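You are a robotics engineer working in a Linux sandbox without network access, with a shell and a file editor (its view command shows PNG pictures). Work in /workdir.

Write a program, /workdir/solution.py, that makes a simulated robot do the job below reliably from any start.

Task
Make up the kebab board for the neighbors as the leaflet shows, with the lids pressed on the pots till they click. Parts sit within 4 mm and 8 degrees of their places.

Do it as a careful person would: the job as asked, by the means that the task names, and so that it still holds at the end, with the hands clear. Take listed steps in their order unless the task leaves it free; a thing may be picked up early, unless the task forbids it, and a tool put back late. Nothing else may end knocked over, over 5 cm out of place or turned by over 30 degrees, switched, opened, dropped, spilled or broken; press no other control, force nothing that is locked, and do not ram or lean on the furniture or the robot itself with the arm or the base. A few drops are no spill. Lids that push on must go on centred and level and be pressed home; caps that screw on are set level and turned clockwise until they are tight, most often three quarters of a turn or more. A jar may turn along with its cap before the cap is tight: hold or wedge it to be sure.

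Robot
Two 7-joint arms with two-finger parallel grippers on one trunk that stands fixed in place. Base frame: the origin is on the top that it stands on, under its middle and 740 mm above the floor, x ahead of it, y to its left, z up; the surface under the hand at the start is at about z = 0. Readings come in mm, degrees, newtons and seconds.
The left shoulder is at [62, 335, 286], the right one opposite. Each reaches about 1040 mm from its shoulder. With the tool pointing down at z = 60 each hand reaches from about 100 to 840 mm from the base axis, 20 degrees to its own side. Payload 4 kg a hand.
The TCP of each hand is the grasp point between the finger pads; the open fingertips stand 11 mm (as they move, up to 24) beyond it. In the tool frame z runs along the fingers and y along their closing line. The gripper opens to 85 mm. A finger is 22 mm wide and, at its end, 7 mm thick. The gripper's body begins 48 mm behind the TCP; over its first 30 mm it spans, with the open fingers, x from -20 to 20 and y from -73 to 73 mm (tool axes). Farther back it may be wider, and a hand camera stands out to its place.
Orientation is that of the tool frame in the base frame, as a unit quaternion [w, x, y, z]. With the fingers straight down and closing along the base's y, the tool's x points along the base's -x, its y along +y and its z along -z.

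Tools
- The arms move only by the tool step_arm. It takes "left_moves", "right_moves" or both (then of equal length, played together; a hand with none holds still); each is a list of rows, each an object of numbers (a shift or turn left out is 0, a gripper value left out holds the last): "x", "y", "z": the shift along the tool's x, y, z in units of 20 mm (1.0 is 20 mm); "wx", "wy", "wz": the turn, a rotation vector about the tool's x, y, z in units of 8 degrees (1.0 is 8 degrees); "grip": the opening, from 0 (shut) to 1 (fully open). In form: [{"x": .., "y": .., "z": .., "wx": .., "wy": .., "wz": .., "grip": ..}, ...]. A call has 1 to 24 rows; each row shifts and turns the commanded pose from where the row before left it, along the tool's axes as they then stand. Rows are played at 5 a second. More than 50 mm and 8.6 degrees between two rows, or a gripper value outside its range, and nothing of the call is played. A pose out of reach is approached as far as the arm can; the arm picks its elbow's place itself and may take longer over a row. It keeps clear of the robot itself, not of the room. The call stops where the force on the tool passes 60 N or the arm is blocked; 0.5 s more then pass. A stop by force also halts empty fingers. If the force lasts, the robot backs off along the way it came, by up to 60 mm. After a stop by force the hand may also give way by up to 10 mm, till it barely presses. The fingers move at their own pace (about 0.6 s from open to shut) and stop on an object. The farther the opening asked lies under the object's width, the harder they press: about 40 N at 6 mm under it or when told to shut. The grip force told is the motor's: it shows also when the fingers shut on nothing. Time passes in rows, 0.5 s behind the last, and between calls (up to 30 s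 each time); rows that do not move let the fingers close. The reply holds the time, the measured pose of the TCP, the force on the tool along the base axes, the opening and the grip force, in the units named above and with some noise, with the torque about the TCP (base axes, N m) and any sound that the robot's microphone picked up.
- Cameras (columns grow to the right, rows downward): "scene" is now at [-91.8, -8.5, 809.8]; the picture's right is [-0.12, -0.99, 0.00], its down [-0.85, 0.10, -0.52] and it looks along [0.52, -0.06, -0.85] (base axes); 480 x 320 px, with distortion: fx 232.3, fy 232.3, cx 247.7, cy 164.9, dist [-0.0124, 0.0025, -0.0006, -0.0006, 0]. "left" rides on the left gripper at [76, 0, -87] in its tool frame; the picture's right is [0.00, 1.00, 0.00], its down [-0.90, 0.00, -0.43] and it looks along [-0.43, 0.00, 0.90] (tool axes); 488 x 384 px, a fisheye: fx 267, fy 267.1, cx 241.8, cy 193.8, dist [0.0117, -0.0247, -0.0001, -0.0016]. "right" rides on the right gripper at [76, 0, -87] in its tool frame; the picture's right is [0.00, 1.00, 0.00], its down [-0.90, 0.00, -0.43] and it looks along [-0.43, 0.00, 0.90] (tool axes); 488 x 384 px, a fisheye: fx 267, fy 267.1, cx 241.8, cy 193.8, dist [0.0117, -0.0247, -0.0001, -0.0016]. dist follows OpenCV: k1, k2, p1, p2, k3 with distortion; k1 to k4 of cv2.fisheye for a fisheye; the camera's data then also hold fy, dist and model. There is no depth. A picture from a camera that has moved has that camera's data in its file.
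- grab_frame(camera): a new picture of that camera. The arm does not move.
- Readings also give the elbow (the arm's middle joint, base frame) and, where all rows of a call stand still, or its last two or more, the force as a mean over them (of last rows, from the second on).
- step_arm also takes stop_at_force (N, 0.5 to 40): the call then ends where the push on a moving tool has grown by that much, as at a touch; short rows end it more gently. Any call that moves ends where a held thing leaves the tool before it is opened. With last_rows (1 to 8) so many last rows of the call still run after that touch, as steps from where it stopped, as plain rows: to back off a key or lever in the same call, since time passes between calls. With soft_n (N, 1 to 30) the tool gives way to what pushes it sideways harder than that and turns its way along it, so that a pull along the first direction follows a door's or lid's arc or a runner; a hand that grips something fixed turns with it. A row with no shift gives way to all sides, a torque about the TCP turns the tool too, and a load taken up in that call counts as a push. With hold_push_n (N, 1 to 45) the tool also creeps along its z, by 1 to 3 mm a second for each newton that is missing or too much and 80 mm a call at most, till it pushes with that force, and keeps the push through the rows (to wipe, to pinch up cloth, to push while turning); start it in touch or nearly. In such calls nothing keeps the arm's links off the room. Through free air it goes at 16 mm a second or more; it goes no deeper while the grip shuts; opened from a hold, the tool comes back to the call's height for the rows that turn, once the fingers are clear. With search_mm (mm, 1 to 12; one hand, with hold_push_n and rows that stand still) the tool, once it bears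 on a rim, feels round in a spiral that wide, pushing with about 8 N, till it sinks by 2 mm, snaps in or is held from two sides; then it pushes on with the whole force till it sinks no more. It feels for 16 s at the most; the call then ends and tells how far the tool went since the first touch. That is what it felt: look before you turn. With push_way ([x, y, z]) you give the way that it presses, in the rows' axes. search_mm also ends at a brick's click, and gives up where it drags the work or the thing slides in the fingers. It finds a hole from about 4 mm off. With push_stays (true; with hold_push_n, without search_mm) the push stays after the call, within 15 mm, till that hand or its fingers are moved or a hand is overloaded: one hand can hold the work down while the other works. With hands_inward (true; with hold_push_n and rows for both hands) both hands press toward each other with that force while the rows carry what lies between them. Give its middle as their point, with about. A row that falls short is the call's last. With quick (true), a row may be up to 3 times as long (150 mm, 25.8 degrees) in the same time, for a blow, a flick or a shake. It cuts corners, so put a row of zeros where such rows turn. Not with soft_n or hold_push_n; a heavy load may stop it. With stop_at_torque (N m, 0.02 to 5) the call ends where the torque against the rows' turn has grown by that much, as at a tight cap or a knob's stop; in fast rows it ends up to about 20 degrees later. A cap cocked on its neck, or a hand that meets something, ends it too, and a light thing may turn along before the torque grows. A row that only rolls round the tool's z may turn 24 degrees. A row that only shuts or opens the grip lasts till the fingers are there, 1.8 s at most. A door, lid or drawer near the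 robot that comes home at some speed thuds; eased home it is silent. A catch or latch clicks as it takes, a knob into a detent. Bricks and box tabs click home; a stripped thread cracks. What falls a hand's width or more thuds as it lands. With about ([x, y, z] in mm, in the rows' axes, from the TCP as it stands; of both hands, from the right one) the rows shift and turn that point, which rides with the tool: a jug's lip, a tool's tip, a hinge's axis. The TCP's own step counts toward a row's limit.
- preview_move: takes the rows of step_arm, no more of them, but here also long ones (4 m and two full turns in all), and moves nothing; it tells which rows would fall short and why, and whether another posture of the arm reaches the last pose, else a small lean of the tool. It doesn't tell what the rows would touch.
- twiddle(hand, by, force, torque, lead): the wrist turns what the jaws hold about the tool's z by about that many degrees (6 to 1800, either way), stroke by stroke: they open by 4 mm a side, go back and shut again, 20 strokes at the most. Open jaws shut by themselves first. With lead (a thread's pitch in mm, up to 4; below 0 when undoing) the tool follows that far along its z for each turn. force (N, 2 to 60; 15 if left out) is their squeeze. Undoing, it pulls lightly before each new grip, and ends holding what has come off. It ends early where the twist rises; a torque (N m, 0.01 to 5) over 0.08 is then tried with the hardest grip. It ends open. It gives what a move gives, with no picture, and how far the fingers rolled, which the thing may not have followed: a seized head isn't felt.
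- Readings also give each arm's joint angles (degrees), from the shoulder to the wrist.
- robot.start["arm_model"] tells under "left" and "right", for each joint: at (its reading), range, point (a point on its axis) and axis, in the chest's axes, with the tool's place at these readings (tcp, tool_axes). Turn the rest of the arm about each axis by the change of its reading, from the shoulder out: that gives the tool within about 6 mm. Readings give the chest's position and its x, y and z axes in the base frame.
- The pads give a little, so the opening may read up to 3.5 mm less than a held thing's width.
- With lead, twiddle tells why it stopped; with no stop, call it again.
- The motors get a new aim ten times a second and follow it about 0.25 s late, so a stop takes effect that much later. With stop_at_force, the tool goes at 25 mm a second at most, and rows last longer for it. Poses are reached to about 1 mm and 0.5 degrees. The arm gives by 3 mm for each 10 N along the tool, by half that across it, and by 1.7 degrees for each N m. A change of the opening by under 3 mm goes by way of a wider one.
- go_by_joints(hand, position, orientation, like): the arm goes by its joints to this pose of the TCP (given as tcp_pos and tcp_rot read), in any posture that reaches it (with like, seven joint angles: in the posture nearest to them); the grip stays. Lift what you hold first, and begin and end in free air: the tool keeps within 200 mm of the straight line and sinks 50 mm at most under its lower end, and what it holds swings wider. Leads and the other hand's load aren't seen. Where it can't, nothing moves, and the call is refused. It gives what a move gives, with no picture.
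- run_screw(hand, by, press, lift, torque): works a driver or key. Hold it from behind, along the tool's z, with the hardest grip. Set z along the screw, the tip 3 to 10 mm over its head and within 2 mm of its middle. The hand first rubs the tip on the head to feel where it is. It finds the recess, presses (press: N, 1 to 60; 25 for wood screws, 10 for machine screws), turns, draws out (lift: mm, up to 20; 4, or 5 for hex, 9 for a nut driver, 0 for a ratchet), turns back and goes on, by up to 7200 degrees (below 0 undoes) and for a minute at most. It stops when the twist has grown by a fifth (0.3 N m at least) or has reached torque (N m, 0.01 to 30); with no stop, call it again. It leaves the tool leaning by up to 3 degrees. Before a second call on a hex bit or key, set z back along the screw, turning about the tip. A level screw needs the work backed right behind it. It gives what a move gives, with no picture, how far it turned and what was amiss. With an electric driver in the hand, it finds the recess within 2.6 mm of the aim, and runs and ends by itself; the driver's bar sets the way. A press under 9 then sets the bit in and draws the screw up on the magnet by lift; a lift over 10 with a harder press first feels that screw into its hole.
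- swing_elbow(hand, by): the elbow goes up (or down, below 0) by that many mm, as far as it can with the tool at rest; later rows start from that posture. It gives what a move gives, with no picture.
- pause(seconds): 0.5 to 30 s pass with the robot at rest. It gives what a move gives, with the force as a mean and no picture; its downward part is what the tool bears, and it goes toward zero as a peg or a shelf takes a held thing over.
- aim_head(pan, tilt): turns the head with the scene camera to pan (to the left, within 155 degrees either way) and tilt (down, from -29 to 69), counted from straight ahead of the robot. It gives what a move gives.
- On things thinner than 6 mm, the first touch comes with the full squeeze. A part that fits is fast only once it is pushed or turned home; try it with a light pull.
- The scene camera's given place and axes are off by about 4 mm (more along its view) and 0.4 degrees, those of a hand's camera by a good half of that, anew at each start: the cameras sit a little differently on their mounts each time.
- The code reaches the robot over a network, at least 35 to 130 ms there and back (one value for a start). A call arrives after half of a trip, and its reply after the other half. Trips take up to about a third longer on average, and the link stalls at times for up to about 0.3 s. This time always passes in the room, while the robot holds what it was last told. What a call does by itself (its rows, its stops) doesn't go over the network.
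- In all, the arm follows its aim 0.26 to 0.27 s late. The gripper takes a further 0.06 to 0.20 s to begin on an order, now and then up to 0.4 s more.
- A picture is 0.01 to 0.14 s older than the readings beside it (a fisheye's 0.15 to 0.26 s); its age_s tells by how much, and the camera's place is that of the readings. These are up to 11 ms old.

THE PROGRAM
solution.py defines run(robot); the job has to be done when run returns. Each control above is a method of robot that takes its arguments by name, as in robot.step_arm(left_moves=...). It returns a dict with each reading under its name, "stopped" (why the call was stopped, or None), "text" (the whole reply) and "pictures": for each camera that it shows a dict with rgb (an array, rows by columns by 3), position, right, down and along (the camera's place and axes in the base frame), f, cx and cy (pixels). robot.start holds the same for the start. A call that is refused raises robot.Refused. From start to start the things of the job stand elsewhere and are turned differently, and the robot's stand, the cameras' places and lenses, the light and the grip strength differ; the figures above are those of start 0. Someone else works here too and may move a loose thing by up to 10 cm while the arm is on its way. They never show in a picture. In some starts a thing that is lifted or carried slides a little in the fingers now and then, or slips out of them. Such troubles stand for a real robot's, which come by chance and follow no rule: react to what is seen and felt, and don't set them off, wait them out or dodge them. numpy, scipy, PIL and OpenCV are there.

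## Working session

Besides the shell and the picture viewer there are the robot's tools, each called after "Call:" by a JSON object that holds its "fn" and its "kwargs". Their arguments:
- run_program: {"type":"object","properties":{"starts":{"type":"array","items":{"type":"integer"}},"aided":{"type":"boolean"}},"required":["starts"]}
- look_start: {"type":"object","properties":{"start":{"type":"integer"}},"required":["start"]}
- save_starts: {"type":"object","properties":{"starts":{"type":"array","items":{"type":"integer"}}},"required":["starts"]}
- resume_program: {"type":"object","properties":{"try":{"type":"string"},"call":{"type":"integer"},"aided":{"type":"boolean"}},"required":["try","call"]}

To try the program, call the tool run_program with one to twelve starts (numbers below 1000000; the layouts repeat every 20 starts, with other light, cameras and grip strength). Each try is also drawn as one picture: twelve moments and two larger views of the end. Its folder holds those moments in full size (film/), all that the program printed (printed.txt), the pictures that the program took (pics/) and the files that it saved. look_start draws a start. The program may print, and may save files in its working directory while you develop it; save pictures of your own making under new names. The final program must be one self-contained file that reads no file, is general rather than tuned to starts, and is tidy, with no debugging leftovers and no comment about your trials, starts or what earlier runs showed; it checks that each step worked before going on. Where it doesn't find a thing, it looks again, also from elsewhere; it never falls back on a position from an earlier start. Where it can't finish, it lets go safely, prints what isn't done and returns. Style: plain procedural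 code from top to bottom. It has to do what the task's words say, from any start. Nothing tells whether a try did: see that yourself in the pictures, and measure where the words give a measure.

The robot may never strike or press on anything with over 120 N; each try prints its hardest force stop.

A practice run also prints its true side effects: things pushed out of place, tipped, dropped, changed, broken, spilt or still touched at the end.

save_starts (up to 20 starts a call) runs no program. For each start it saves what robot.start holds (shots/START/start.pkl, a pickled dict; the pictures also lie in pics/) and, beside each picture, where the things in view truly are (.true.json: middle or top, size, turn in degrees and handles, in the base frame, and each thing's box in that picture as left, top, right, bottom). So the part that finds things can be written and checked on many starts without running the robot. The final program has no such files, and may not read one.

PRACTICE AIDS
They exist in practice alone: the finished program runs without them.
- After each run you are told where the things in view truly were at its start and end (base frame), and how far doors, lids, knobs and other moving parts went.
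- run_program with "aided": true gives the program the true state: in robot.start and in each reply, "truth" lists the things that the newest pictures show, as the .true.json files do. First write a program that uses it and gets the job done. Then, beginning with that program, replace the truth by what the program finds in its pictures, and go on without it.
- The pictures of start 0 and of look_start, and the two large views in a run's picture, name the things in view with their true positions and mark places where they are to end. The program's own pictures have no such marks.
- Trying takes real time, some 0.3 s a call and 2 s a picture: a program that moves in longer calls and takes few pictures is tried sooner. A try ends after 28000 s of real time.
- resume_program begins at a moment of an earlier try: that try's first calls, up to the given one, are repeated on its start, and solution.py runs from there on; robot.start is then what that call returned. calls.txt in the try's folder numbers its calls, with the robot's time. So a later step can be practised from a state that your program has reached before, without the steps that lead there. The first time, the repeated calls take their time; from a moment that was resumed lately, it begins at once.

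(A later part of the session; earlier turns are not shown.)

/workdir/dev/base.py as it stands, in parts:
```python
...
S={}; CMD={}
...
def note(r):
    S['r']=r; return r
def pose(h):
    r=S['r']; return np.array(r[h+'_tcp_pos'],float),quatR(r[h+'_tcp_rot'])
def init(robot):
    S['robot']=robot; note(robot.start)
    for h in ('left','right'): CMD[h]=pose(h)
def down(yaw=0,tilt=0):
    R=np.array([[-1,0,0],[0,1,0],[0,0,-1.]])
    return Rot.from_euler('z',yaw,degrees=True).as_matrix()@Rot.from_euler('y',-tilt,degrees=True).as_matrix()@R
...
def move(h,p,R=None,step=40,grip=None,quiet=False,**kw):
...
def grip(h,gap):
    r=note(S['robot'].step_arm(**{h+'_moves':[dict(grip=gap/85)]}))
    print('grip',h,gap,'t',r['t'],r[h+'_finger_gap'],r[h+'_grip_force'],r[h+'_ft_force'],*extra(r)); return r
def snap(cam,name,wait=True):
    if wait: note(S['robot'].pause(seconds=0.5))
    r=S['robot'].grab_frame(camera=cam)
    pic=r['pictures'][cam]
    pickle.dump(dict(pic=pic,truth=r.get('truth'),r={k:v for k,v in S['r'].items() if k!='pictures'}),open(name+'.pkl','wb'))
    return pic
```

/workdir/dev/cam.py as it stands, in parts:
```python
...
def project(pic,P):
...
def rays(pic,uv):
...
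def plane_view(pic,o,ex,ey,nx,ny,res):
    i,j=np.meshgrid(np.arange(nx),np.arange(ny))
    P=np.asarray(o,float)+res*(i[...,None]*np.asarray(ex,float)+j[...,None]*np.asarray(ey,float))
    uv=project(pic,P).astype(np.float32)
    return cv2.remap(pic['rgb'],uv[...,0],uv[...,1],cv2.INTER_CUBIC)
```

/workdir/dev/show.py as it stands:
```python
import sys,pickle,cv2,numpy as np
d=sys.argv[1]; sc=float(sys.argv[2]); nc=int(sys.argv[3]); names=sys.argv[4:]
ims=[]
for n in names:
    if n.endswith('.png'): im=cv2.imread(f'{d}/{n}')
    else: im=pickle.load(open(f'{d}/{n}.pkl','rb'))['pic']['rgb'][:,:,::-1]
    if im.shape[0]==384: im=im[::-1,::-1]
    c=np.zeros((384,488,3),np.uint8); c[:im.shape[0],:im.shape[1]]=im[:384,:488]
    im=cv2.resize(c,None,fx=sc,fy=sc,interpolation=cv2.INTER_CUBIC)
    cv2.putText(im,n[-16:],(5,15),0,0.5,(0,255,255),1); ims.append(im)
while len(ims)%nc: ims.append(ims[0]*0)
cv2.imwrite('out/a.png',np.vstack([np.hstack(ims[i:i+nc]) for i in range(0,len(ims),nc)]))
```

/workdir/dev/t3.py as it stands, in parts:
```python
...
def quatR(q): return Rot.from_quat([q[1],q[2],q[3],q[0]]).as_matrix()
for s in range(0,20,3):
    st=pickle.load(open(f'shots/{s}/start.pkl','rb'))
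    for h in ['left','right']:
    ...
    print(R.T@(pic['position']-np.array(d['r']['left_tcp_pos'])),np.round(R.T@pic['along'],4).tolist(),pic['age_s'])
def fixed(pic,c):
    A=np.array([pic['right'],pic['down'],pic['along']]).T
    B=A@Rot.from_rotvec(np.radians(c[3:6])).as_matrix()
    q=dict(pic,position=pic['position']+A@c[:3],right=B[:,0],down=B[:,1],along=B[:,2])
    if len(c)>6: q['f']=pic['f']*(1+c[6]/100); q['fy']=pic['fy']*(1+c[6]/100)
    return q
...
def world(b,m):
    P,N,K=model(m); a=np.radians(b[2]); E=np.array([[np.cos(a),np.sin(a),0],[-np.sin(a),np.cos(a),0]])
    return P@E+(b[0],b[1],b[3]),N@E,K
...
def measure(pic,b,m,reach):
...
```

View /workdir/out/a.png

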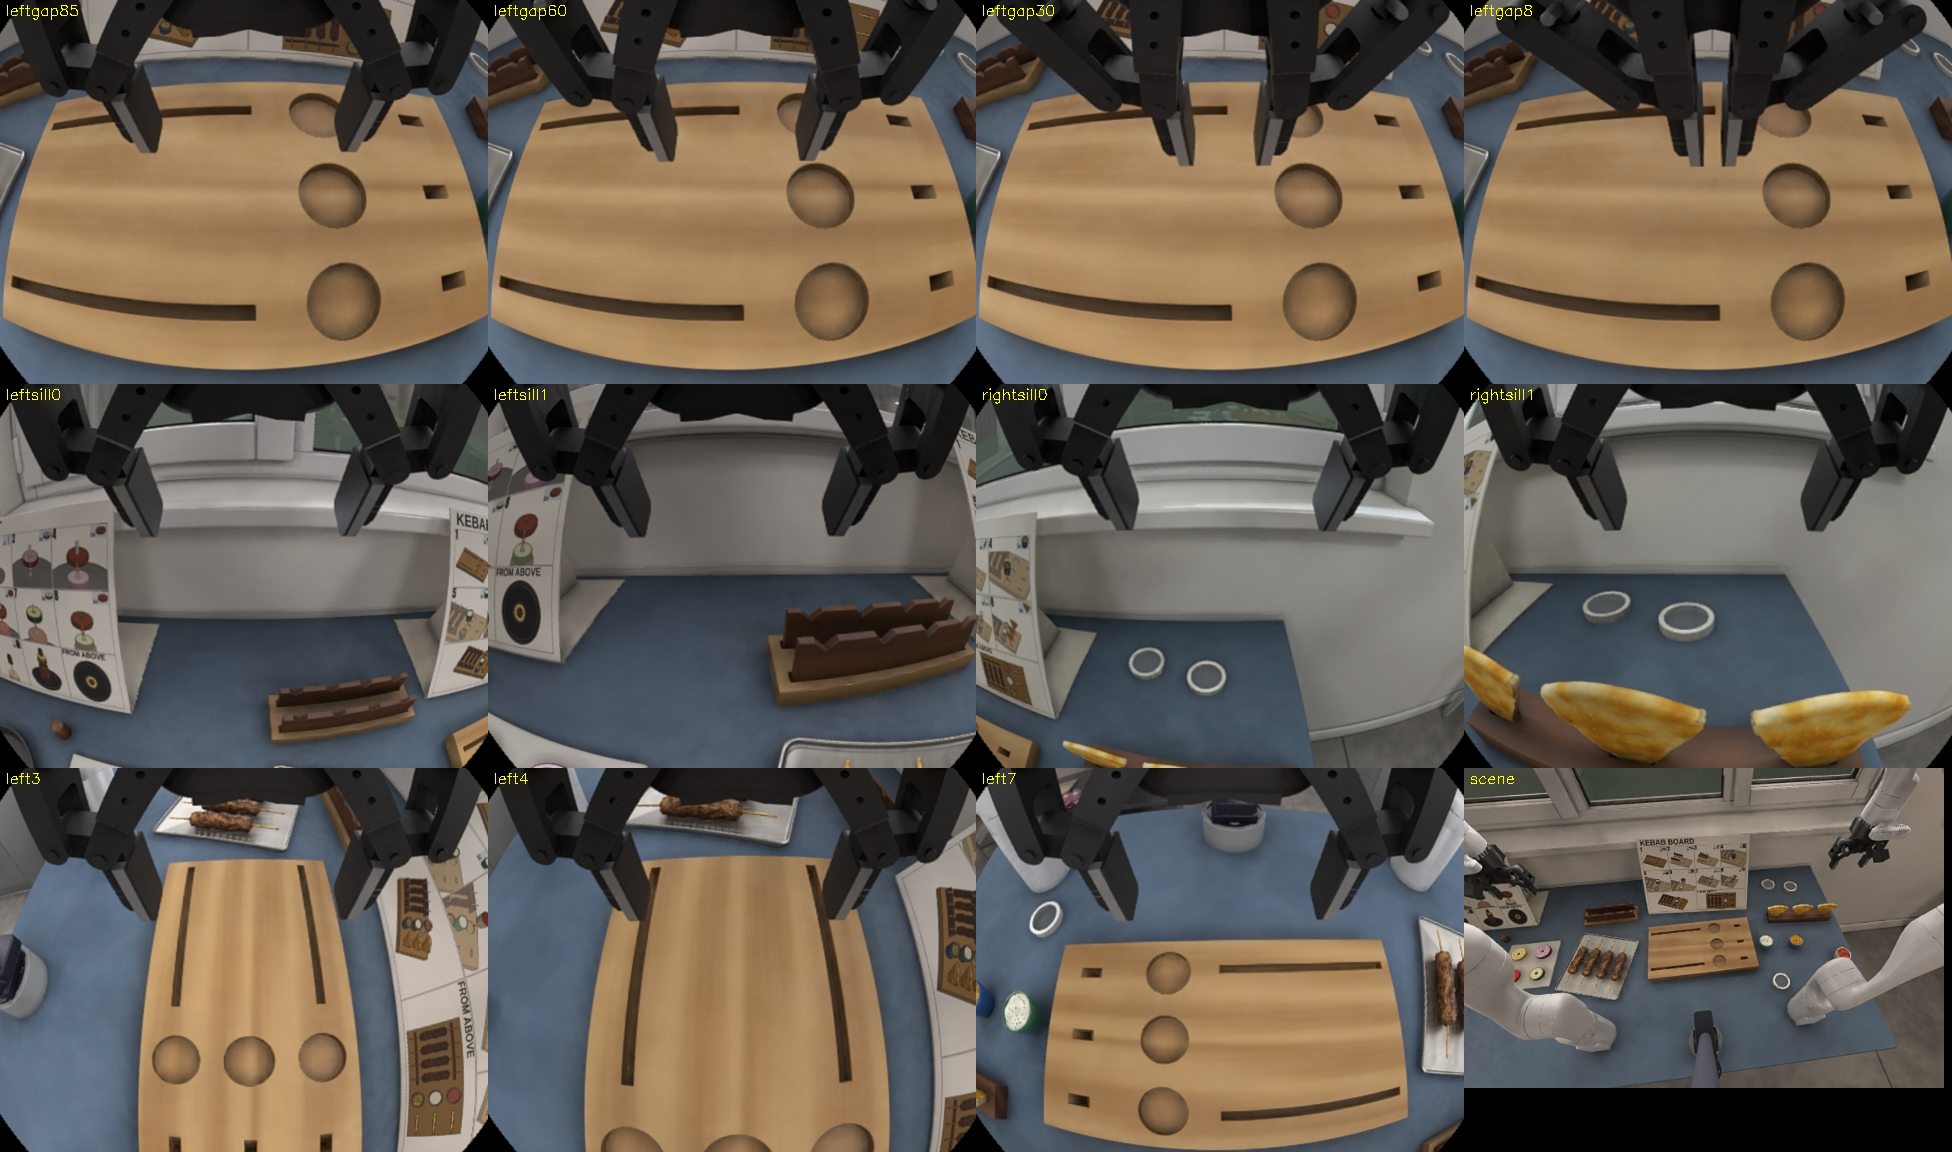

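```bash
cd /workdir; python3 - <<'E'
src=open('dev/t3.py').read()
head=src[:src.index('for s in range(0,20,3)')]+src[src.index('def fixed'):src.index('pics=[d')]
open('dev/calib0.py','w').write(head)
E
cat > dev/t4.py <<'E'
exec(open('dev/calib0.py').read())
m0=np.array([-92,75,194.3,9.6,60,72,24.63,152.2,72,26.7,11.9,400,220.])
AN=np.array([[0,1,0],[-0.9026,0,-0.4305],[-0.4305,0,0.9026]]).T
for h in ('left','right'):
  D=[pickle.load(open(f'runs/005_start0/{h}{i}.pkl','rb')) for i in range(15)]
  for d in D:
    pic=d['pic'];R=quatR(d['r'][h+'_tcp_rot']); A=np.array([pic['right'],pic['down'],pic['along']]).T
    print(R.T@(pic['position']-np.array(d['r'][h+'_tcp_pos'])), 'base:',pic['position']-(d['r'][h+'_tcp_pos']+R@[76,0,-87]),np.degrees(Rot.from_matrix(A@AN.T@R.T).as_rotvec()))
  for src in ('cam','tcp'):
    pics=[]
    for d in D:
        pic=d['pic']
        if src=='tcp':
            R=quatR(d['r'][h+'_tcp_rot']); A=R@AN
            pic=dict(pic,position=d['r'][h+'_tcp_pos']+R@[76,0,-87],right=A[:,0],down=A[:,1],along=A[:,2])
        pics.append(pic)
    c=np.zeros(6);b=b0.copy();m=m0
    for reach in (6,4,2,2):
        M=[measure(fixed(p,c),b,m,reach) for p in pics]
        def res(x,split=False):
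            c,b=x[:6],x[6:]; P,N,K=world(b,m)
            r=[((project(fixed(p,c),P[ok])-q[ok])*n[ok]).sum(1) for p,(ok,q,n) in zip(pics,M)]
            return r if split else np.concatenate(r)
        x=least_squares(res,np.r_[c,b],loss='soft_l1',f_scale=0.3).x; c,b=x[:6],x[6:]
    print(h,src,'c',c,'b',b)
    print(np.array([np.median(np.abs(r)) if len(r) else 0 for r in res(x,True)]))
    out=[]
    for p,(ok,q,n),d in zip(pics,M,D):
        def res(x):
            P,N,K=world(x,m); return ((project(fixed(p,c),P[ok])-q[ok])*n[ok]).sum(1)
        o=least_squares(res,b,loss='soft_l1',f_scale=0.3); out.append(o.x-b)
    print(np.array(out).T)
E
python3 dev/t4.py
```

```text
[ 76.2   0.7 -85.5] base: [-0.2  0.7 -1.5] [-0.   -0.07 -0.04]
[ 76.65   0.84 -85.86] base: [-0.22  0.84 -1.29] [-0.02 -0.09 -0.02]
[ 75.38   1.03 -85.8 ] base: [-0.29  1.17 -1.2 ] [-0.03 -0.06 -0.16]
[ 74.72   0.61 -85.69] base: [-0.61  1.28 -1.31] [-0.06 -0.02 -0.03]
[ 74.62   0.41 -85.69] base: [-0.41  1.38 -1.31] [-0.07 -0.02 -0.02]
[ 75.53   0.42 -85.65] base: [-0.42  0.9  -1.11] [-0.01 -0.06 -0.07]
[ 74.97  -0.44 -85.56] base: [-0.41  1.04 -1.44] [ 0.01 -0.11 -0.09]
[ 75.17  -0.61 -85.85] base: [-0.83  0.6  -1.15] [ 0.08 -0.11 -0.06]
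[ 75.67  -0.91 -85.85] base: [-0.33  0.9  -1.15] [ 0.06 -0.1  -0.07]
[ 74.89  -1.14 -86.01] base: [-0.82  1.14 -1.24] [-0.02 -0.1  -0.11]
[ 76.17  -0.82 -85.66] base: [-0.45  0.7  -1.34] [-0.05 -0.07 -0.06]
[ 76.7   -0.28 -85.7 ] base: [-0.29  0.7  -1.3 ] [-0.03 -0.06 -0.18]
[ 74.87  -0.65 -85.85] base: [-1.13  0.65 -1.15] [ 0.05 -0.04 -0.15]
[ 74.88   0.55 -85.81] base: [-0.55  1.12 -1.19] [-0.01 -0.03 -0.14]
[ 76.23   0.84 -85.96] base: [-0.23  0.83 -1.05] [ 0.05 -0.05 -0.04]
left cam c [ 0.83  0.62 -1.44 -0.22  0.46  0.19] b [333.6  -16.33 -89.42  26.16]
[0.13 0.13 0.11 0.19 0.19 0.19 0.11 0.13 0.13 0.1  0.14 0.09 0.11 0.14 0.12]
[[ 0.1  -0.06 -0.1  -0.21 -0.17  0.23  0.03 -0.03 -0.03 -0.    0.08 -0.09 -0.01  0.1   0.02]
 [-0.13  0.04  0.04 -0.14  0.19 -0.13  0.16 -0.01  0.1  -0.02 -0.02  0.04 -0.02 -0.18 -0.06]
 [ 0.02  0.02  0.02 -0.04 -0.02 -0.06 -0.02  0.02 -0.   -0.    0.02 -0.06  0.01 -0.01 -0.01]
 [-0.05  0.16 -0.01 -0.04 -0.01  0.09 -0.14  0.01 -0.06  0.22 -0.3   0.11 -0.04 -0.09  0.12]]
left tcp c [ 0.92 -0.02 -1.35 -0.37  0.41  0.25] b [333.73 -17.25 -89.42  27.22]
[0.12 0.15 0.2  0.16 0.14 0.13 0.32 0.14 0.18 0.12 0.12 0.11 0.24 0.2  0.17]
[[ 0.02 -0.11 -0.23  0.2   0.    0.11 -0.37 -0.07 -0.15  0.03 -0.06 -0.07  0.42  0.26  0.15]
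 [ 0.08  0.3   0.15 -0.08 -0.07  0.07  0.09 -0.13 -0.13 -0.03  0.32  0.15 -0.17 -0.   -0.36]
 [-0.02 -0.04  0.1  -0.09 -0.07 -0.07 -0.01  0.01  0.01  0.04  0.01  0.05  0.08  0.05 -0.04]
 [ 0.07  0.05 -0.08  0.03 -0.    0.03  0.2  -0.02 -0.15  0.18 -0.12  0.07  0.04 -0.19 -0.09]]
[ 75.63  -0.4  -86.95] base: [ 0.37 -0.4  -0.05] [ 0.03 -0.01 -0.09]
[ 76.01  -0.45 -86.37] base: [ 0.21 -0.45 -0.6 ] [-0.01 -0.15 -0.07]
[ 75.46   0.25 -86.56] base: [ 0.56 -0.21 -0.44] [-0.04 -0.01 -0.11]
[ 75.35  -0.21 -86.91] base: [-0.22 -0.65 -0.08] [ 0.05 -0.11 -0.01]
[ 75.88  -0.09 -86.61] base: [-0.09 -0.12 -0.39] [-0.03 -0.02 -0.  ]
[ 75.36   0.13 -86.57] base: [ 0.13 -0.75 -0.19] [-0.04  0.01 -0.2 ]
[ 75.68   0.39 -86.86] base: [ 0.05 -0.5  -0.14] [-0.   -0.05 -0.12]
[ 75.6    0.33 -86.4 ] base: [-0.4  -0.33 -0.6 ] [-0.01 -0.04 -0.12]
[ 75.7    0.33 -86.6 ] base: [-0.3  -0.33 -0.4 ] [-0.02 -0.07 -0.11]
[ 76.02   0.21 -86.74] base: [ 0.08 -0.21 -0.25] [-0.02 -0.01 -0.03]
[ 75.95  -0.13 -86.46] base: [ 0.05  0.13 -0.54] [ 0.08 -0.01 -0.03]
[ 76.11  -0.06 -86.93] base: [ 0.06 -0.11 -0.07] [-0.07 -0.03 -0.02]
[ 75.5    0.08 -86.7 ] base: [-0.5  -0.08 -0.3 ] [ 0.01 -0.09 -0.14]
[ 75.62  -0.45 -86.7 ] base: [-0.45 -0.38 -0.31] [ 0.04 -0.04 -0.05]
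[ 76.05  -0.06 -86.71] base: [-0.05 -0.06 -0.3 ] [-0.01 -0.   -0.03]
right cam c [ 2.87 -1.37  1.13 -0.08 -0.17 -0.18] b [334.02 -17.32 -89.5   27.48]
[0.11 0.11 0.18 0.11 0.13 0.16 0.1  0.14 0.18 0.11 0.15 0.12 0.15 0.12 0.11]
[[-0.01 -0.07  0.21  0.04 -0.07 -0.19  0.12 -0.11 -0.05  0.04  0.15 -0.01 -0.04 -0.13 -0.01]
 [ 0.05 -0.09  0.05 -0.01  0.12 -0.   -0.04 -0.06 -0.3  -0.2   0.08 -0.11  0.3   0.24  0.11]
 [ 0.01 -0.01 -0.02 -0.05 -0.02 -0.06  0.01  0.01  0.02  0.01 -0.02 -0.03  0.02 -0.04  0.02]
 [ 0.1   0.08 -0.08  0.08  0.03 -0.05  0.06 -0.21  0.03  0.07 -0.15 -0.03  0.02 -0.02  0.07]]
right tcp c [ 2.85 -1.44  2.42 -0.02 -0.19 -0.19] b [333.9  -17.09 -89.42  26.6 ]
[0.11 0.13 0.08 0.18 0.19 0.23 0.14 0.13 0.11 0.11 0.18 0.16 0.13 0.15 0.18]
[[-0.08 -0.1  -0.09 -0.26 -0.04  0.28 -0.14  0.01  0.05  0.16  0.04  0.   -0.07  0.15  0.3 ]
 [-0.04  0.13  0.06 -0.06 -0.18  0.18  0.12  0.15 -0.09  0.   -0.45  0.29  0.03  0.02 -0.12]
 [ 0.03 -0.02  0.   -0.11 -0.1   0.05  0.06  0.05  0.06 -0.04 -0.07 -0.09  0.08 -0.06 -0.03]
 [-0.21  0.07 -0.01 -0.15  0.07 -0.13 -0.09  0.07  0.1  -0.05 -0.   -0.27  0.07 -0.03 -0.04]]
```

```bash
cd /workdir; cat dev/base.py > solution.py; cat >> solution.py <<'E'
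B=np.array([333.8,-17.2]); BY=-89.42
def bp(u,v,z):
    a=np.radians(BY); return np.array([B[0]+u*np.cos(a)-v*np.sin(a),B[1]+u*np.sin(a)+v*np.cos(a),z])
def pick(h,c,yaw,z,gap,shut=0,zup=150):
    move(h,[c[0],c[1],zup],down(yaw),grip=gap/85,quiet=True)
    move(h,[c[0],c[1],z+25],quiet=True)
    move(h,[c[0],c[1],z],step=8)
    grip(h,shut)
    off=pose(h)[0]-c
    move(h,[c[0],c[1],z+30],step=8); move(h,[c[0],c[1],zup])
    return off
def settle(h,p,R=None):
    move(h,p,R,quiet=True); note(S['robot'].pause(seconds=1))
def run(robot):
    init(robot); T=robot.start['truth']
    get=lambda n:[t for t in T if n in t['name']]
    move('right',[400,-480,300]); h='left'
    for i,(t,v) in enumerate(zip(get('rest'),(75,-75))):
        pick(h,np.array(t['centre']),t['yaw']+180,54,28)
        snap(h,'restheld%d'%i)
        move(h,[400,300,170],quiet=True)
        settle(h,bp(-92,v,90),down(BY+180)); snap(h,'restover%d'%i)
        move(h,bp(-92,v,40),step=3,stop_at_force=10)
        grip(h,28); move(h,bp(-92,v,170)); snap(h,'restin%d'%i)
    for i,(t,u) in enumerate(zip(get('kebab'),(-17,-67,-117,-167))):
        pick(h,np.array(t['centre']),t['yaw'],29,42,shut=[0,0,22,24][i])
        snap(h,'kebheld%d'%i)
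        settle(h,bp(u,0,90),down(BY+90)); snap(h,'kebover%d'%i)
        move(h,bp(u,0,50),step=3,stop_at_force=4)
        grip(h,42); move(h,bp(u,0,170)); snap(h,'kebin%d'%i)
    move(h,[400,400,300]); h='right'
    for i,(n,v) in enumerate((('rice',-72),('tzatziki',0),('harissa',72))):
        t=get(n)[0]
        pick(h,np.array(t['centre']),[0,-90,-60][i],42,70)
        snap(h,'potheld%d'%i)
        settle(h,bp(60,v,85),down(BY+90)); snap(h,'potover%d'%i)
        move(h,bp(60,v,45),step=3,stop_at_force=6)
        grip(h,66); move(h,bp(60,v,170)); snap(h,'potin%d'%i)
    for i,(t,v) in enumerate(zip(get('lid')[:2],(-72,0))):
        pick(h,np.array(t['centre']),0,22,75)
        snap(h,'lidheld%d'%i)
        move(h,[450,-350,170],quiet=True)
        settle(h,bp(60,v,100),down(BY+90)); snap(h,'lidover%d'%i)
        move(h,bp(60,v,55),step=3,stop_at_force=5)
        if i==1:
            grip(h,72); move(h,bp(60,v,120)); snap(h,'lidlaid%d'%i); grip(h,44); move(h,bp(60,v,55),step=3,stop_at_force=5)
        for k in range(10):
            move(h,CMD[h][0]-[0,0,1.5])
        move(h,CMD[h][0]+[0,0,10])
        if i==0: grip(h,72)
        move(h,bp(60,v,170)); snap(h,'lidin%d'%i)
    for i,(t,v) in enumerate(zip(get('pita'),(72,0,-72))):
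        pick(h,np.array(t['centre']),t['yaw'],80,30,zup=190)
        snap(h,'pitaheld%d'%i)
        settle(h,bp(152.2,v,150),down(BY)); snap(h,'pitaover%d'%i)
        move(h,bp(152.2,v,60),step=3,stop_at_force=6)
        grip(h,30); move(h,bp(152.2,v,190)); snap(h,'pitain%d'%i)
    move(h,[400,-480,300]); snap('scene','scene')
E
```

```text
(no output)
```

Call:
{"fn": "run_program", "kwargs": {"starts": [0], "aided": true}}

```text
start 0: the program ran to its end; ended at 362 s after 275 calls; force stops 0; side effects: none; picture: runs/006_start0/film.png
truly, at the start (base frame, mm): serving board middle [334.0, -17.0, 14.0], turned -89.0 degrees; skewer rest middle [509.0, 342.0, 31.0], turned -88.0 degrees; skewer rest middle [549.0, 343.0, 31.0], turned -88.0 degrees; lamb kebab middle [334.0, 445.0, 17.0], turned -18.0 degrees; lamb kebab middle [319.0, 395.0, 17.0], turned -17.0 degrees; lamb kebab middle [304.0, 344.0, 17.0], turned -15.0 degrees; lamb kebab middle [290.0, 293.0, 17.0], turned -14.0 degrees; rice pot middle [309.0, -379.0, 21.0], turned -59.0 degrees; toasted pita middle [443.0, -337.0, 47.0], turned -94.0 degrees; tzatziki pot middle [320.0, -265.0, 21.0], turned 80.0 degrees; toasted pita middle [436.0, -437.0, 47.0], turned -94.0 degrees; harissa pot middle [230.0, -535.0, 21.0], turned 30.0 degrees; toasted pita middle [429.0, -537.0, 47.0], turned -94.0 degrees; pot lid middle [604.0, -454.0, 5.0], turned 135.0 degrees; pot lid middle [629.0, -356.0, 5.0], turned -111.0 degrees; pot lid middle [166.0, -290.0, 5.0], turned 64.0 degrees
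truly, at the end (base frame, mm): serving board middle [334.0, -17.0, 14.0], turned -89.0 degrees; skewer rest middle [409.0, 75.0, 39.0], turned -90.0 degrees; skewer rest middle [258.0, 74.0, 39.0], turned -89.0 degrees; lamb kebab middle [334.0, 0.0, 56.0], turned 1.0 degrees; lamb kebab middle [335.0, 50.0, 56.0], turned 1.0 degrees; lamb kebab middle [334.0, 100.0, 56.0], turned 1.0 degrees; lamb kebab middle [331.0, 150.0, 56.0], turned 1.0 degrees; rice pot middle [262.0, -77.0, 40.0], turned -60.0 degrees; toasted pita middle [407.0, -169.0, 47.0], turned -89.0 degrees; tzatziki pot middle [335.0, -77.0, 40.0], turned 171.0 degrees; toasted pita middle [336.0, -170.0, 47.0], turned -89.0 degrees; harissa pot middle [408.0, -76.0, 40.0], turned 90.0 degrees; toasted pita middle [262.0, -170.0, 47.0], turned -89.0 degrees; pot lid middle [262.0, -77.0, 59.0], turned 133.0 degrees; pot lid middle [697.0, -316.0, 5.0], turned -114.0 degrees; pot lid middle [166.0, -290.0, 5.0], turned 64.0 degrees
42 116  39  42  28] F [0.1, 0.1, 0.5] gap 9.2 39.2 stopped in row 24 (right hand): the force on the tool changed by as much as was asked; the commanded pose now lies on the row's line, as far along as the tool got
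grip right 30 t 302.4 30.2 0.0 [1.1, 0.4, 0.1]
right t 303.7 to [ 407.34 -168.66  190.  ] err [ 0.56 -0.44  0.4 ] [ 0.08 -0.08  0.  ] [-13  27 -53 107  26  58  40] F [0.0, -0.2, -0.6] gap 30.2 0.0
right t 311.0 to [ 436. -437.   80.] err [ 0.8 -0.2 -0.4] [0.17 0.32 0.19] [-45  39 -43 114  38  43  66] F [-0.1, -0.3, -0.2] gap 30.2 0.2
grip right 0 t 312.2 9.2 39.8 [-0.2, -0.8, 0.3]
right t 313.6 to [ 436. -437.  110.] err [ 0.4 -0.2 -0.9] [0.17 0.32 0.19] [-48  36 -46 112  35  47  69] F [0.3, 0.6, 0.0] gap 9.2 39.9
right t 314.6 to [ 436. -437.  190.] err [ 1.5 -0.7 -1.9] [0.17 0.32 0.19] [-53  29 -52 105  26  59  76] F [0.0, 1.1, 0.2] gap 9.2 39.7
right t 326.4 to [ 335.34 -169.39   60.  ] err [ 0.66 -0.51 19.7 ] [-0.    0.32  0.07] [ -1  32 -41 127  38  34  22] F [0.3, 0.6, -0.9] gap 9.2 39.9 stopped in row 24 (right hand): the force on the tool changed by as much as was asked; the commanded pose now lies on the row's line, as far along as the tool got
grip right 30 t 327.6 30.1 0.1 [-0.2, -0.3, -0.2]
right t 328.8 to [ 335.34 -169.39  190.  ] err [-0.14 -1.21  0.5 ] [ 0.16 -0.32 -0.08] [-16  19 -57 118  19  53  39] F [0.7, -0.4, 0.2] gap 30.1 0.2
right t 336.8 to [ 429. -537.   80.] err [-0.9 -0.5 -1. ] [-0.01 -0.16  0.11] [-56  40 -40 108  36  45  82] F [0.4, 0.2, -0.1] gap 30.1 0.1
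grip right 0 t 338.2 9.2 39.6 [0.3, -0.2, 0.0]
right t 339.7 to [ 429. -537.  110.] err [-1.2 -0.6  0.1] [-0.01 -0.16  0.11] [-58  38 -43 106  33  49  85] F [-0.6, 0.2, 0.1] gap 9.2 40.0
right t 340.9 to [ 429. -537.  190.] err [-1.8  0.3 -0.7] [-0.01 -0.16  0.11] [-63  31 -50 100  27  61  90] F [-0.1, 0.9, -0.2] gap 9.2 39.7
right t 354.2 to [ 263.34 -170.12   60.  ] err [-1.64 -1.18 19.4 ] [-0.16 -0.16 -0.09] [  7  25 -40 138  38  27  12] F [-0.1, -2.0, 2.6] gap 9.2 40.0 stopped in row 2 (right hand): the force on the tool changed by as much as was asked; the commanded pose now lies on the row's line, as far along as the tool got
grip right 30 t 355.4 30.0 0.1 [-0.7, 0.8, -0.5]
right t 356.7 to [ 263.34 -170.12  190.  ] err [-0.24  0.42 -1.1 ] [ 0.08 -0.08  0.  ] [-18   9 -61 127  10  49  41] F [-0.5, 0.2, 0.1] gap 30.0 0.1
right t 361.2 to [ 400. -480.  300.] err [ 2.4  2.3 -1.8] [ 0.08  0.08 -0.  ] [-57  14 -41  96   9  74 104] F [-0.5, -1.1, 0.6] gap 30.0 0.0
```

```bash
cd /workdir; cut -c1-330 runs/006_start0/printed.txt | sed 's/  */ /g; s/the force on the tool changed by as much as was asked; the commanded pose.*got/TOUCH/; s/\] \[[^]]*\] \[[^]]*\] F/] F/; s/stopped in row//' | awk '/TOUCH|grip|ound|lick|eard/ || (NR>74 && NR<125)' | cut -c1-170 | head -95; python3 dev/show.py runs/006_start0 1 4 restover0 restin1 kebover1 kebin3 potover1 potin2 lidover0 lidin0 lidheld1 pitaheld0 pitaover1 pitain2
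```

```text
grip left 0 t 8.4 8.1 39.6 [0.4, 0.7, -0.5]
left t 21.8 to [407.86 75.55 40. ] err [ 0.84 0.65 22.9 ] F [0.5, 0.6, 1.6] gap 8.1 40.3  13 (left hand): TOUCH
grip left 28 t 22.8 28.0 0.1 [0.3, -0.2, 0.4]
grip left 0 t 33.4 7.8 39.4 [-0.5, 0.3, -0.4]
left t 46.3 to [257.87 74.04 40. ] err [-0.37 -0.54 22.8 ] F [-0.1, 0.9, -0.3] gap 7.8 39.5  12 (left hand): TOUCH
grip left 28 t 47.3 27.9 0.0 [-0.3, 0.3, 0.2]
grip left 0 t 57.0 29.3 39.9 [0.1, 0.7, 0.6]
left t 69.2 to [333.63 -0.2 50. ] err [ 0.07 -0.3 18.2 ] F [-0.4, 0.0, 0.7] gap 29.3 39.9  9 (left hand): TOUCH
grip left 42 t 70.2 42.1 0.0 [0.7, 0.7, 0.3]
grip left 0 t 79.8 29.3 39.5 [-0.8, 0.4, 0.8]
left t 91.5 to [333.12 49.8 50. ] err [-0.22 -0.2 15.9 ] F [-1.2, 0.7, 1.7] gap 29.3 39.9  10 (left hand): TOUCH
grip left 42 t 92.7 42.2 0.1 [1.0, 0.3, 0.3]
grip left 22 t 101.8 29.3 38.7 [-0.2, -0.4, 0.7]
left t 113.1 to [332.62 99.79 50. ] err [-0.52 -0.19 17.6 ] F [-0.6, 1.9, 0.3] gap 29.3 39.1  9 (left hand): TOUCH
grip left 42 t 114.3 42.1 0.0 [-0.2, -0.6, 1.0]
grip left 24 t 122.8 29.2 23.1 [-0.9, 0.2, -0.4]
left t 133.5 to [332.11 149.79 50. ] err [ 0.39 -0.29 18.5 ] F [-0.5, 0.4, 0.0] gap 29.2 23.0  9 (left hand): TOUCH
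grip left 42 t 134.7 41.9 0.0 [-0.1, 0.2, 0.2]
grip right 0 t 145.5 52.2 39.8 [-0.6, -0.2, -0.5]
right t 156.8 to [262.41 -77.93 45. ] err [-0.91 -1.27 16.2 ] F [0.1, -0.4, 1.7] gap 52.2 39.7  10 (right hand): TOUCH
grip right 66 t 158.0 66.2 0.0 [0.5, -0.9, -0.1]
grip right 0 t 167.8 52.0 40.2 [-0.7, -0.7, -0.1]
right t 179.9 to [334.41 -77.2 45. ] err [ 0.49 0.1 16.8 ] F [-0.2, 0.0, 0.3] gap 52.0 39.7  10 (right hand): TOUCH
grip right 66 t 180.9 67.0 0.1 [0.2, 0.7, 0.3]
grip right 0 t 190.6 52.5 39.8 [-0.2, 0.3, 0.0]
right t 203.1 to [406.4 -76.47 45. ] err [-0.3 -0.03 14.5 ] F [-0.2, 0.1, 0.3] gap 52.5 39.8  11 (right hand): TOUCH
grip right 66 t 204.1 65.9 0.1 [0.6, 0.1, -0.7]
grip right 0 t 213.5 58.8 39.4 [1.0, 0.1, 0.2]
right t 227.0 to [262.41 -77.93 55. ] err [ 0.39 0.63 20.2 ] F [-0.3, -0.2, 0.2] gap 58.8 40.2 heard: snap  10 (right hand): TOUCH
right t 231.0 to [262.8 -77.3 67.7] err [0.1 0. 7.1] F [-2.6, -3.8, 20.3] gap 58.4 39.6
right t 231.8 to [262.8 -77.3 66.2] err [0.2 0.1 8.5] F [-3.2, -5.2, 21.3] gap 58.4 39.2
right t 232.6 to [262.8 -77.3 64.7] err [0.4 0.3 9.1] F [-2.7, -4.6, 25.5] gap 58.4 39.7
right t 233.4 to [262.8 -77.3 63.2] err [0.5 0.5 9.4] F [-2.3, -3.8, 26.4] gap 58.4 39.4
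right t 234.2 to [262.8 -77.3 61.7] err [0.7 0.4 8.5] F [-0.6, -3.5, 23.9] gap 58.4 38.1
right t 235.0 to [262.8 -77.3 60.2] err [ 0.7 0.5 10. ] F [-0.1, -2.3, 27.9] gap 58.4 38.0
right t 235.8 to [262.8 -77.3 70.2] err [-0.2 -0.5 0.2] F [0.1, 0.0, 0.2] gap 58.4 37.9
grip right 72 t 236.8 71.9 0.0 [0.1, 0.0, 0.2]
right t 238.0 to [262.41 -77.93 170. ] err [-0.51 0.93 0.8 ] F [-0.2, 0.2, 0.4] gap 71.9 0.1
right t 245.0 to [ 629. -356. 22.] err [-0.1 -0.4 3.2] F [0.5, 0.0, 0.0] gap 74.5 0.0
grip right 0 t 246.4 0.1 28.6 [-0.2, 0.6, 0.4]
right t 247.8 to [ 629. -356. 52.] err [-0.7 0.1 3.3] F [0.0, -0.5, 1.3] gap 0.1 28.2
right t 249.2 to [ 629. -356. 150.] err [-0.3 0.7 4.6] F [0.6, 0.4, 0.3] gap 0.1 27.7
right t 259.9 to [334.41 -77.2 55. ] err [ 0.49 0.8 29.8 ] F [-0.6, 0.1, 0.6] gap 0.1 28.7  7 (right hand): TOUCH
grip right 72 t 262.1 72.1 0.1 [0.5, 0.1, -0.7]
right t 262.8 to [334.41 -77.2 120. ] err [-1.01 -1.1 0.2 ] F [0.4, 0.1, -0.4] gap 72.1 0.0
grip right 44 t 265.3 43.6 0.2 [-1.1, 0.2, 0.2]
right t 268.7 to [334.41 -77.2 55. ] err [-0.01 -0.8 27.8 ] F [-0.9, -0.7, 0.3] gap 43.6 0.1  14 (right hand): TOUCH
right t 269.6 to [334.4 -78. 81.3] err [0.1 0.3 1.4] F [-1.1, -0.6, 4.3] gap 44.0 0.1
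right t 270.4 to [334.4 -78. 79.8] err [0. 0.2 2.8] F [-1.4, -0.4, 7.1] gap 44.0 0.5
right t 271.2 to [334.4 -78. 78.3] err [0. 0.2 4.2] F [-1.9, 0.0, 8.6] gap 44.4 1.5
right t 272.1 to [334.4 -78. 76.8] err [0. 0.4 5.6] F [-1.8, -1.0, 14.6] gap 44.7 3.7
right t 272.9 to [334.4 -78. 75.3] err [0. 0.3 7.1] F [-1.5, -1.4, 17.9] gap 45.2 4.2
right t 273.7 to [334.4 -78. 73.8] err [0. 0.4 8.5] F [-3.1, -2.0, 19.5] gap 45.2 5.8
right t 274.5 to [334.4 -78. 72.3] err [0. 0.6 9.8] F [-3.1, -2.9, 24.7] gap 46.1 6.8
right t 275.8 to [334.4 -78. 70.8] err [-0.1 0.6 11.4] F [-2.8, -3.3, 27.5] gap 45.4 8.7
right t 276.7 to [334.4 -78. 69.3] err [ 0. 0.8 12.8] F [-4.0, -4.0, 31.7] gap 46.0 10.3
right t 277.5 to [334.4 -78. 67.8] err [ 0. 1.3 14.4] F [-3.4, -5.2, 34.5] gap 46.0 11.2
right t 278.3 to [334.4 -78. 77.8] err [0. 0.8 4.7] F [-1.5, -0.9, 14.1] gap 44.0 3.4
right t 279.3 to [334.41 -77.2 170. ] err [ 0.79 0.5 -68.7 ] F [-0.3, 1.1, 1.5] gap 46.2 1.5  3 (right hand): the held thing left the tool; the commanded pose is now the 
right t 286.4 to [ 443. -337. 80.] err [-0.1 -0.7 0.3] F [0.9, -0.8, -0.5] gap 30.2 0.0
grip right 0 t 287.6 9.2 40.3 [0.7, -1.0, -0.3]
right t 289.0 to [ 443. -337. 110.] err [-0.2 -0.4 0.6] F [-0.7, -0.2, -0.4] gap 9.2 39.3
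right t 290.0 to [ 443. -337. 190.] err [-0.8 -0.7 0.2] F [0.7, -0.7, -0.8] gap 9.2 39.8
right t 301.2 to [ 407.34 -168.66 60. ] err [-0.84 -0.54 20.4 ] F [0.1, 0.1, 0.5] gap 9.2 39.2  24 (right hand): TOUCH
grip right 30 t 302.4 30.2 0.0 [1.1, 0.4, 0.1]
right t 303.7 to [ 407.34 -168.66 190. ] err [ 0.56 -0.44 0.4 ] F [0.0, -0.2, -0.6] gap 30.2 0.0
right t 311.0 to [ 436. -437. 80.] err [ 0.8 -0.2 -0.4] F [-0.1, -0.3, -0.2] gap 30.2 0.2
grip right 0 t 312.2 9.2 39.8 [-0.2, -0.8, 0.3]
right t 313.6 to [ 436. -437. 110.] err [ 0.4 -0.2 -0.9] F [0.3, 0.6, 0.0] gap 9.2 39.9
right t 314.6 to [ 436. -437. 190.] err [ 1.5 -0.7 -1.9] F [0.0, 1.1, 0.2] gap 9.2 39.7
right t 326.4 to [ 335.34 -169.39 60. ] err [ 0.66 -0.51 19.7 ] F [0.3, 0.6, -0.9] gap 9.2 39.9  24 (right hand): TOUCH
grip right 30 t 327.6 30.1 0.1 [-0.2, -0.3, -0.2]
right t 328.8 to [ 335.34 -169.39 190. ] err [-0.14 -1.21 0.5 ] F [0.7, -0.4, 0.2] gap 30.1 0.2
right t 336.8 to [ 429. -537. 80.] err [-0.9 -0.5 -1. ] F [0.4, 0.2, -0.1] gap 30.1 0.1
grip right 0 t 338.2 9.2 39.6 [0.3, -0.2, 0.0]
right t 339.7 to [ 429. -537. 110.] err [-1.2 -0.6 0.1] F [-0.6, 0.2, 0.1] gap 9.2 40.0
right t 340.9 to [ 429. -537. 190.] err [-1.8 0.3 -0.7] F [-0.1, 0.9, -0.2] gap 9.2 39.7
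right t 354.2 to [ 263.34 -170.12 60. ] err [-1.64 -1.18 19.4 ] F [-0.1, -2.0, 2.6] gap 9.2 40.0  2 (right hand): TOUCH
grip right 30 t 355.4 30.0 0.1 [-0.7, 0.8, -0.5]
```

View /workdir/out/a.png

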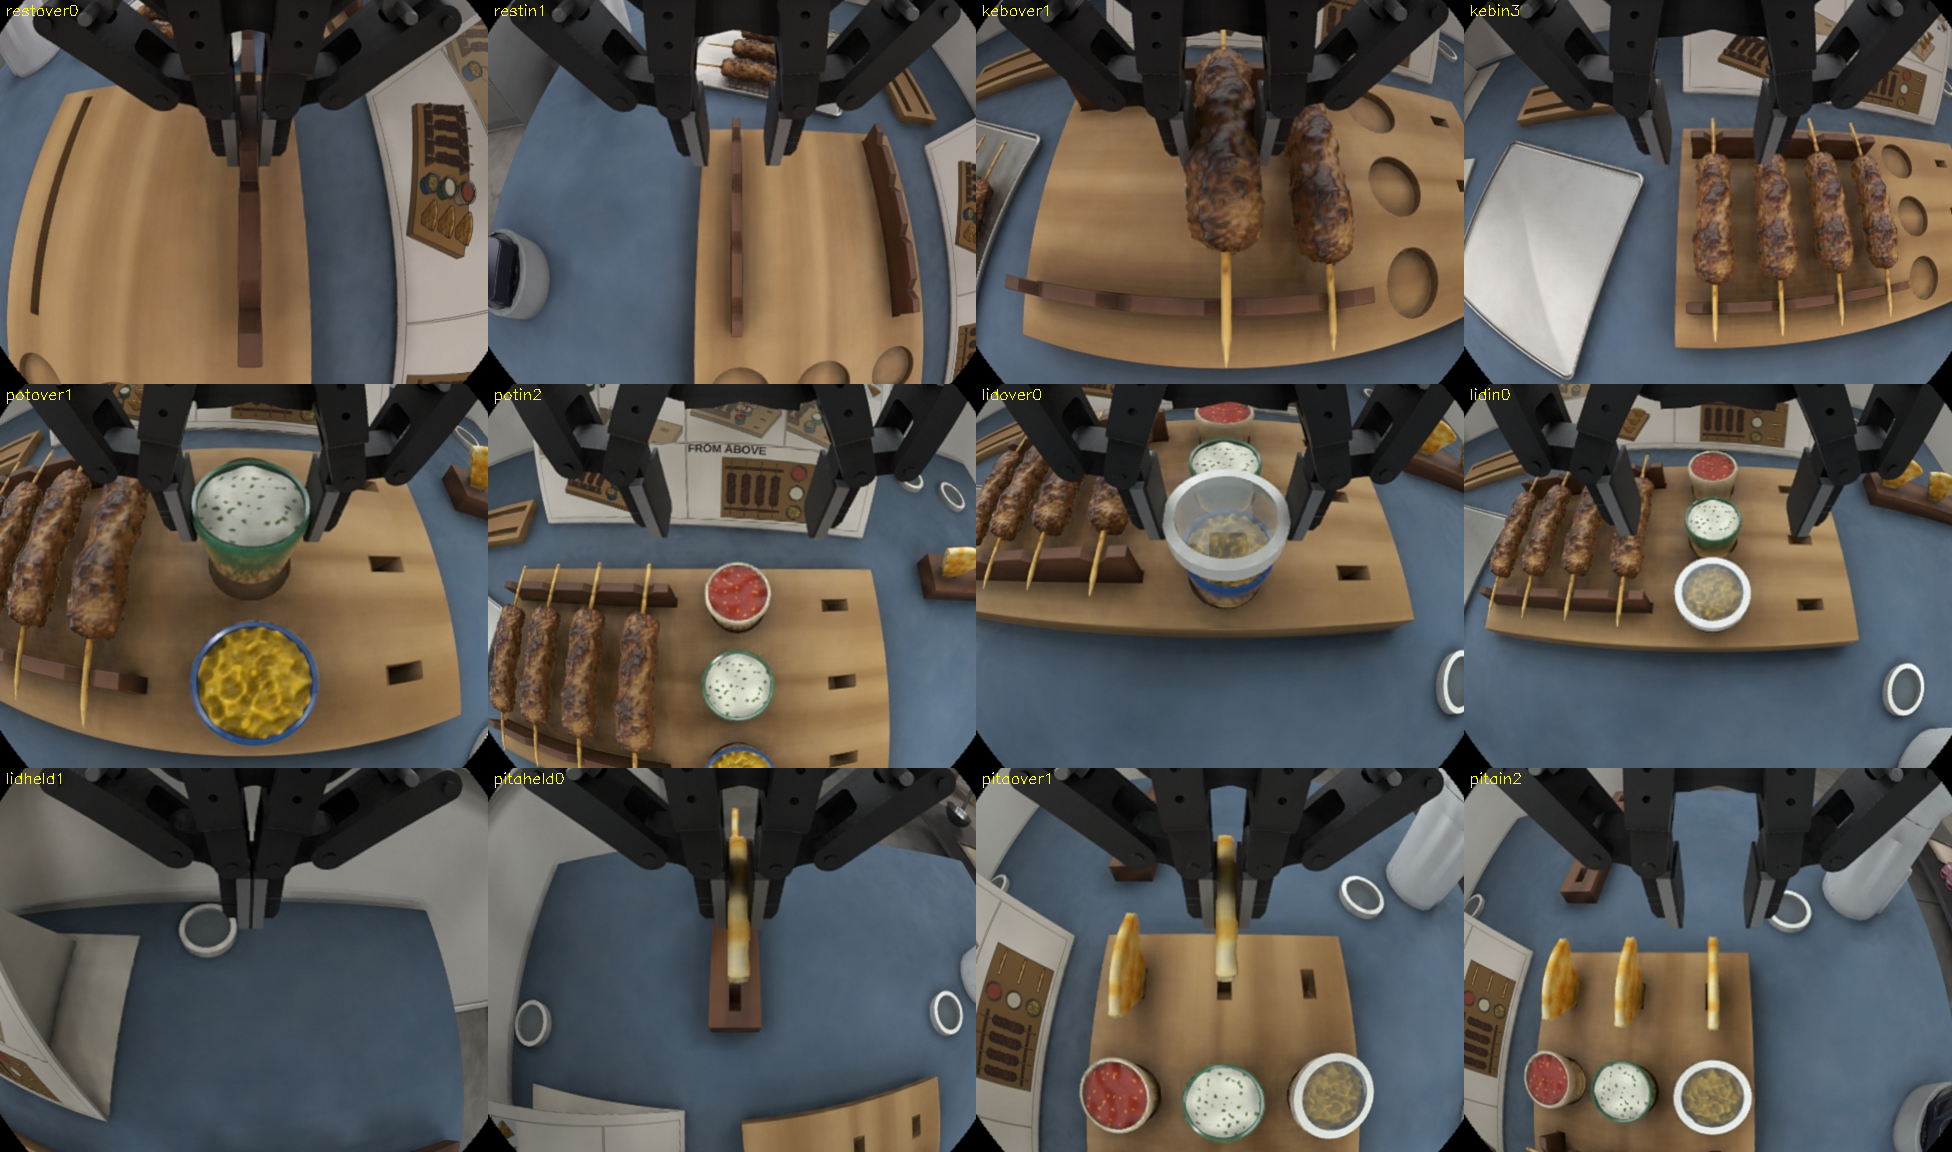

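```bash
cd /workdir; sed -n 84,90p runs/006_start0/printed.txt | cut -c1-200; cat > dev/t5.py <<'E'
import sys; sys.path.insert(0,'dev')
from cam import *
import pickle
ims=[]
for s in range(20):
    st=pickle.load(open(f'shots/{s}/start.pkl','rb'))
    im=plane_view(st['pictures']['scene'],(900,950,0),(0,-1,0),(-1,0,0),475,250,4).copy()
    for x in (700,800): cv2.line(im,(0,(900-x)//4),(475,(900-x)//4),(255,255,0) if x==700 else (255,0,0))
    cv2.putText(im,str(s),(5,245),0,0.6,(255,255,0),2); ims.append(im)
cv2.imwrite('out/a.png',np.vstack([np.hstack(ims[i:i+4]) for i in range(0,20,4)])[:,:,::-1])
L=lambda n: pickle.load(open(f'runs/005_start0/{n}.pkl','rb'))['pic']
def ray(n,x,y,x0,y0): 
    pic=L(n); return pic['position'],rays(pic,(487-(x-x0),383-(y-y0)))
def tri2(a,b):
    A=np.array([[a[1][0],-b[1][0]],[a[1][2],-b[1][2]]]); t=np.linalg.solve(A,(b[0]-a[0])[[0,2]]); return a[0]+t[0]*a[1]
print('table back',tri2(ray('rightsill0',1220,617,976,384),ray('rightsill1',1708,574,1464,384)))
print('sill low front',tri2(ray('rightsill0',1220,529,976,384),ray('rightsill1',1708,430,1464,384)))
print('sill top front',tri2(ray('rightsill0',1220,510,976,384),ray('rightsill1',1708,411,1464,384)))
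for n,x,y,x0 in [('leftsill0',451,508,0),('leftsill0',428,696,0),('leftsill0',395,619,0),('leftsill0',113,510,0),('leftsill0',131,712,0)]:
    o,d=ray(n,x,y,x0,384); print([np.round(o+d*(z-o[2])/d[2]) for z in (0,240,260,280)])
E
python3 dev/t5.py
```

```text
right t 245.0 to [ 629. -356.   22.] err [-0.1 -0.4  3.2] [-0.23 -0.23 -0.23] [-31  70 -63  78  63  70 142] F [0.5, 0.0, 0.0] gap 74.5 0.0
grip right 0 t 246.4 0.1 28.6 [-0.2, 0.6, 0.4]
right t 247.8 to [ 629. -356.   52.] err [-0.7  0.1  3.3] [-0.34 -0.23 -0.23] [-31  67 -64  77  61  72 143] F [0.0, -0.5, 1.3] gap 0.1 28.2
right t 249.2 to [ 629. -356.  150.] err [-0.3  0.7  4.6] [-0.23 -0.34 -0.23] [-31  60 -70  71  56  82 147] F [0.6, 0.4, 0.3] gap 0.1 27.7
right t 259.9 to [334.41 -77.2   55.  ] err [ 0.49  0.8  29.8 ] [-0.34 -0.23  0.11] [  2  47 -64 116  55  54  85] F [-0.6, 0.1, 0.6] gap 0.1 28.7 stopped in row 7 (right hand): the force on the tool c
grip right 72 t 262.1 72.1 0.1 [0.5, 0.1, -0.7]
right t 262.8 to [334.41 -77.2  120.  ] err [-1.01 -1.1   0.2 ] [ 0.   -0.11  0.  ] [ -1  44 -68 115  50  58  88] F [0.4, 0.1, -0.4] gap 72.1 0.0
table back [ 757.71801694 -478.00079133   -9.66507862]
sill low front [ 702.42757212 -478.72377924  206.27811305]
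sill top front [ 708.17469925 -478.7915731   231.80950135]
[array([1541., -687.,    0.]), array([750., 100., 240.]), array([684., 166., 260.]), array([618., 232., 280.])]
[array([529., 178.,   0.]), array([421., 382., 240.]), array([412., 399., 260.]), array([403., 416., 280.])]
[array([718., 169.,   0.]), array([483., 379., 240.]), array([463., 396., 260.]), array([443., 414., 280.])]
[array([1343., 1034.,    0.]), array([686., 660., 240.]), array([631., 629., 260.]), array([576., 597., 280.])]
[array([525., 646.,  -0.]), array([420., 534., 240.]), array([411., 524., 260.]), array([402., 515., 280.])]
```

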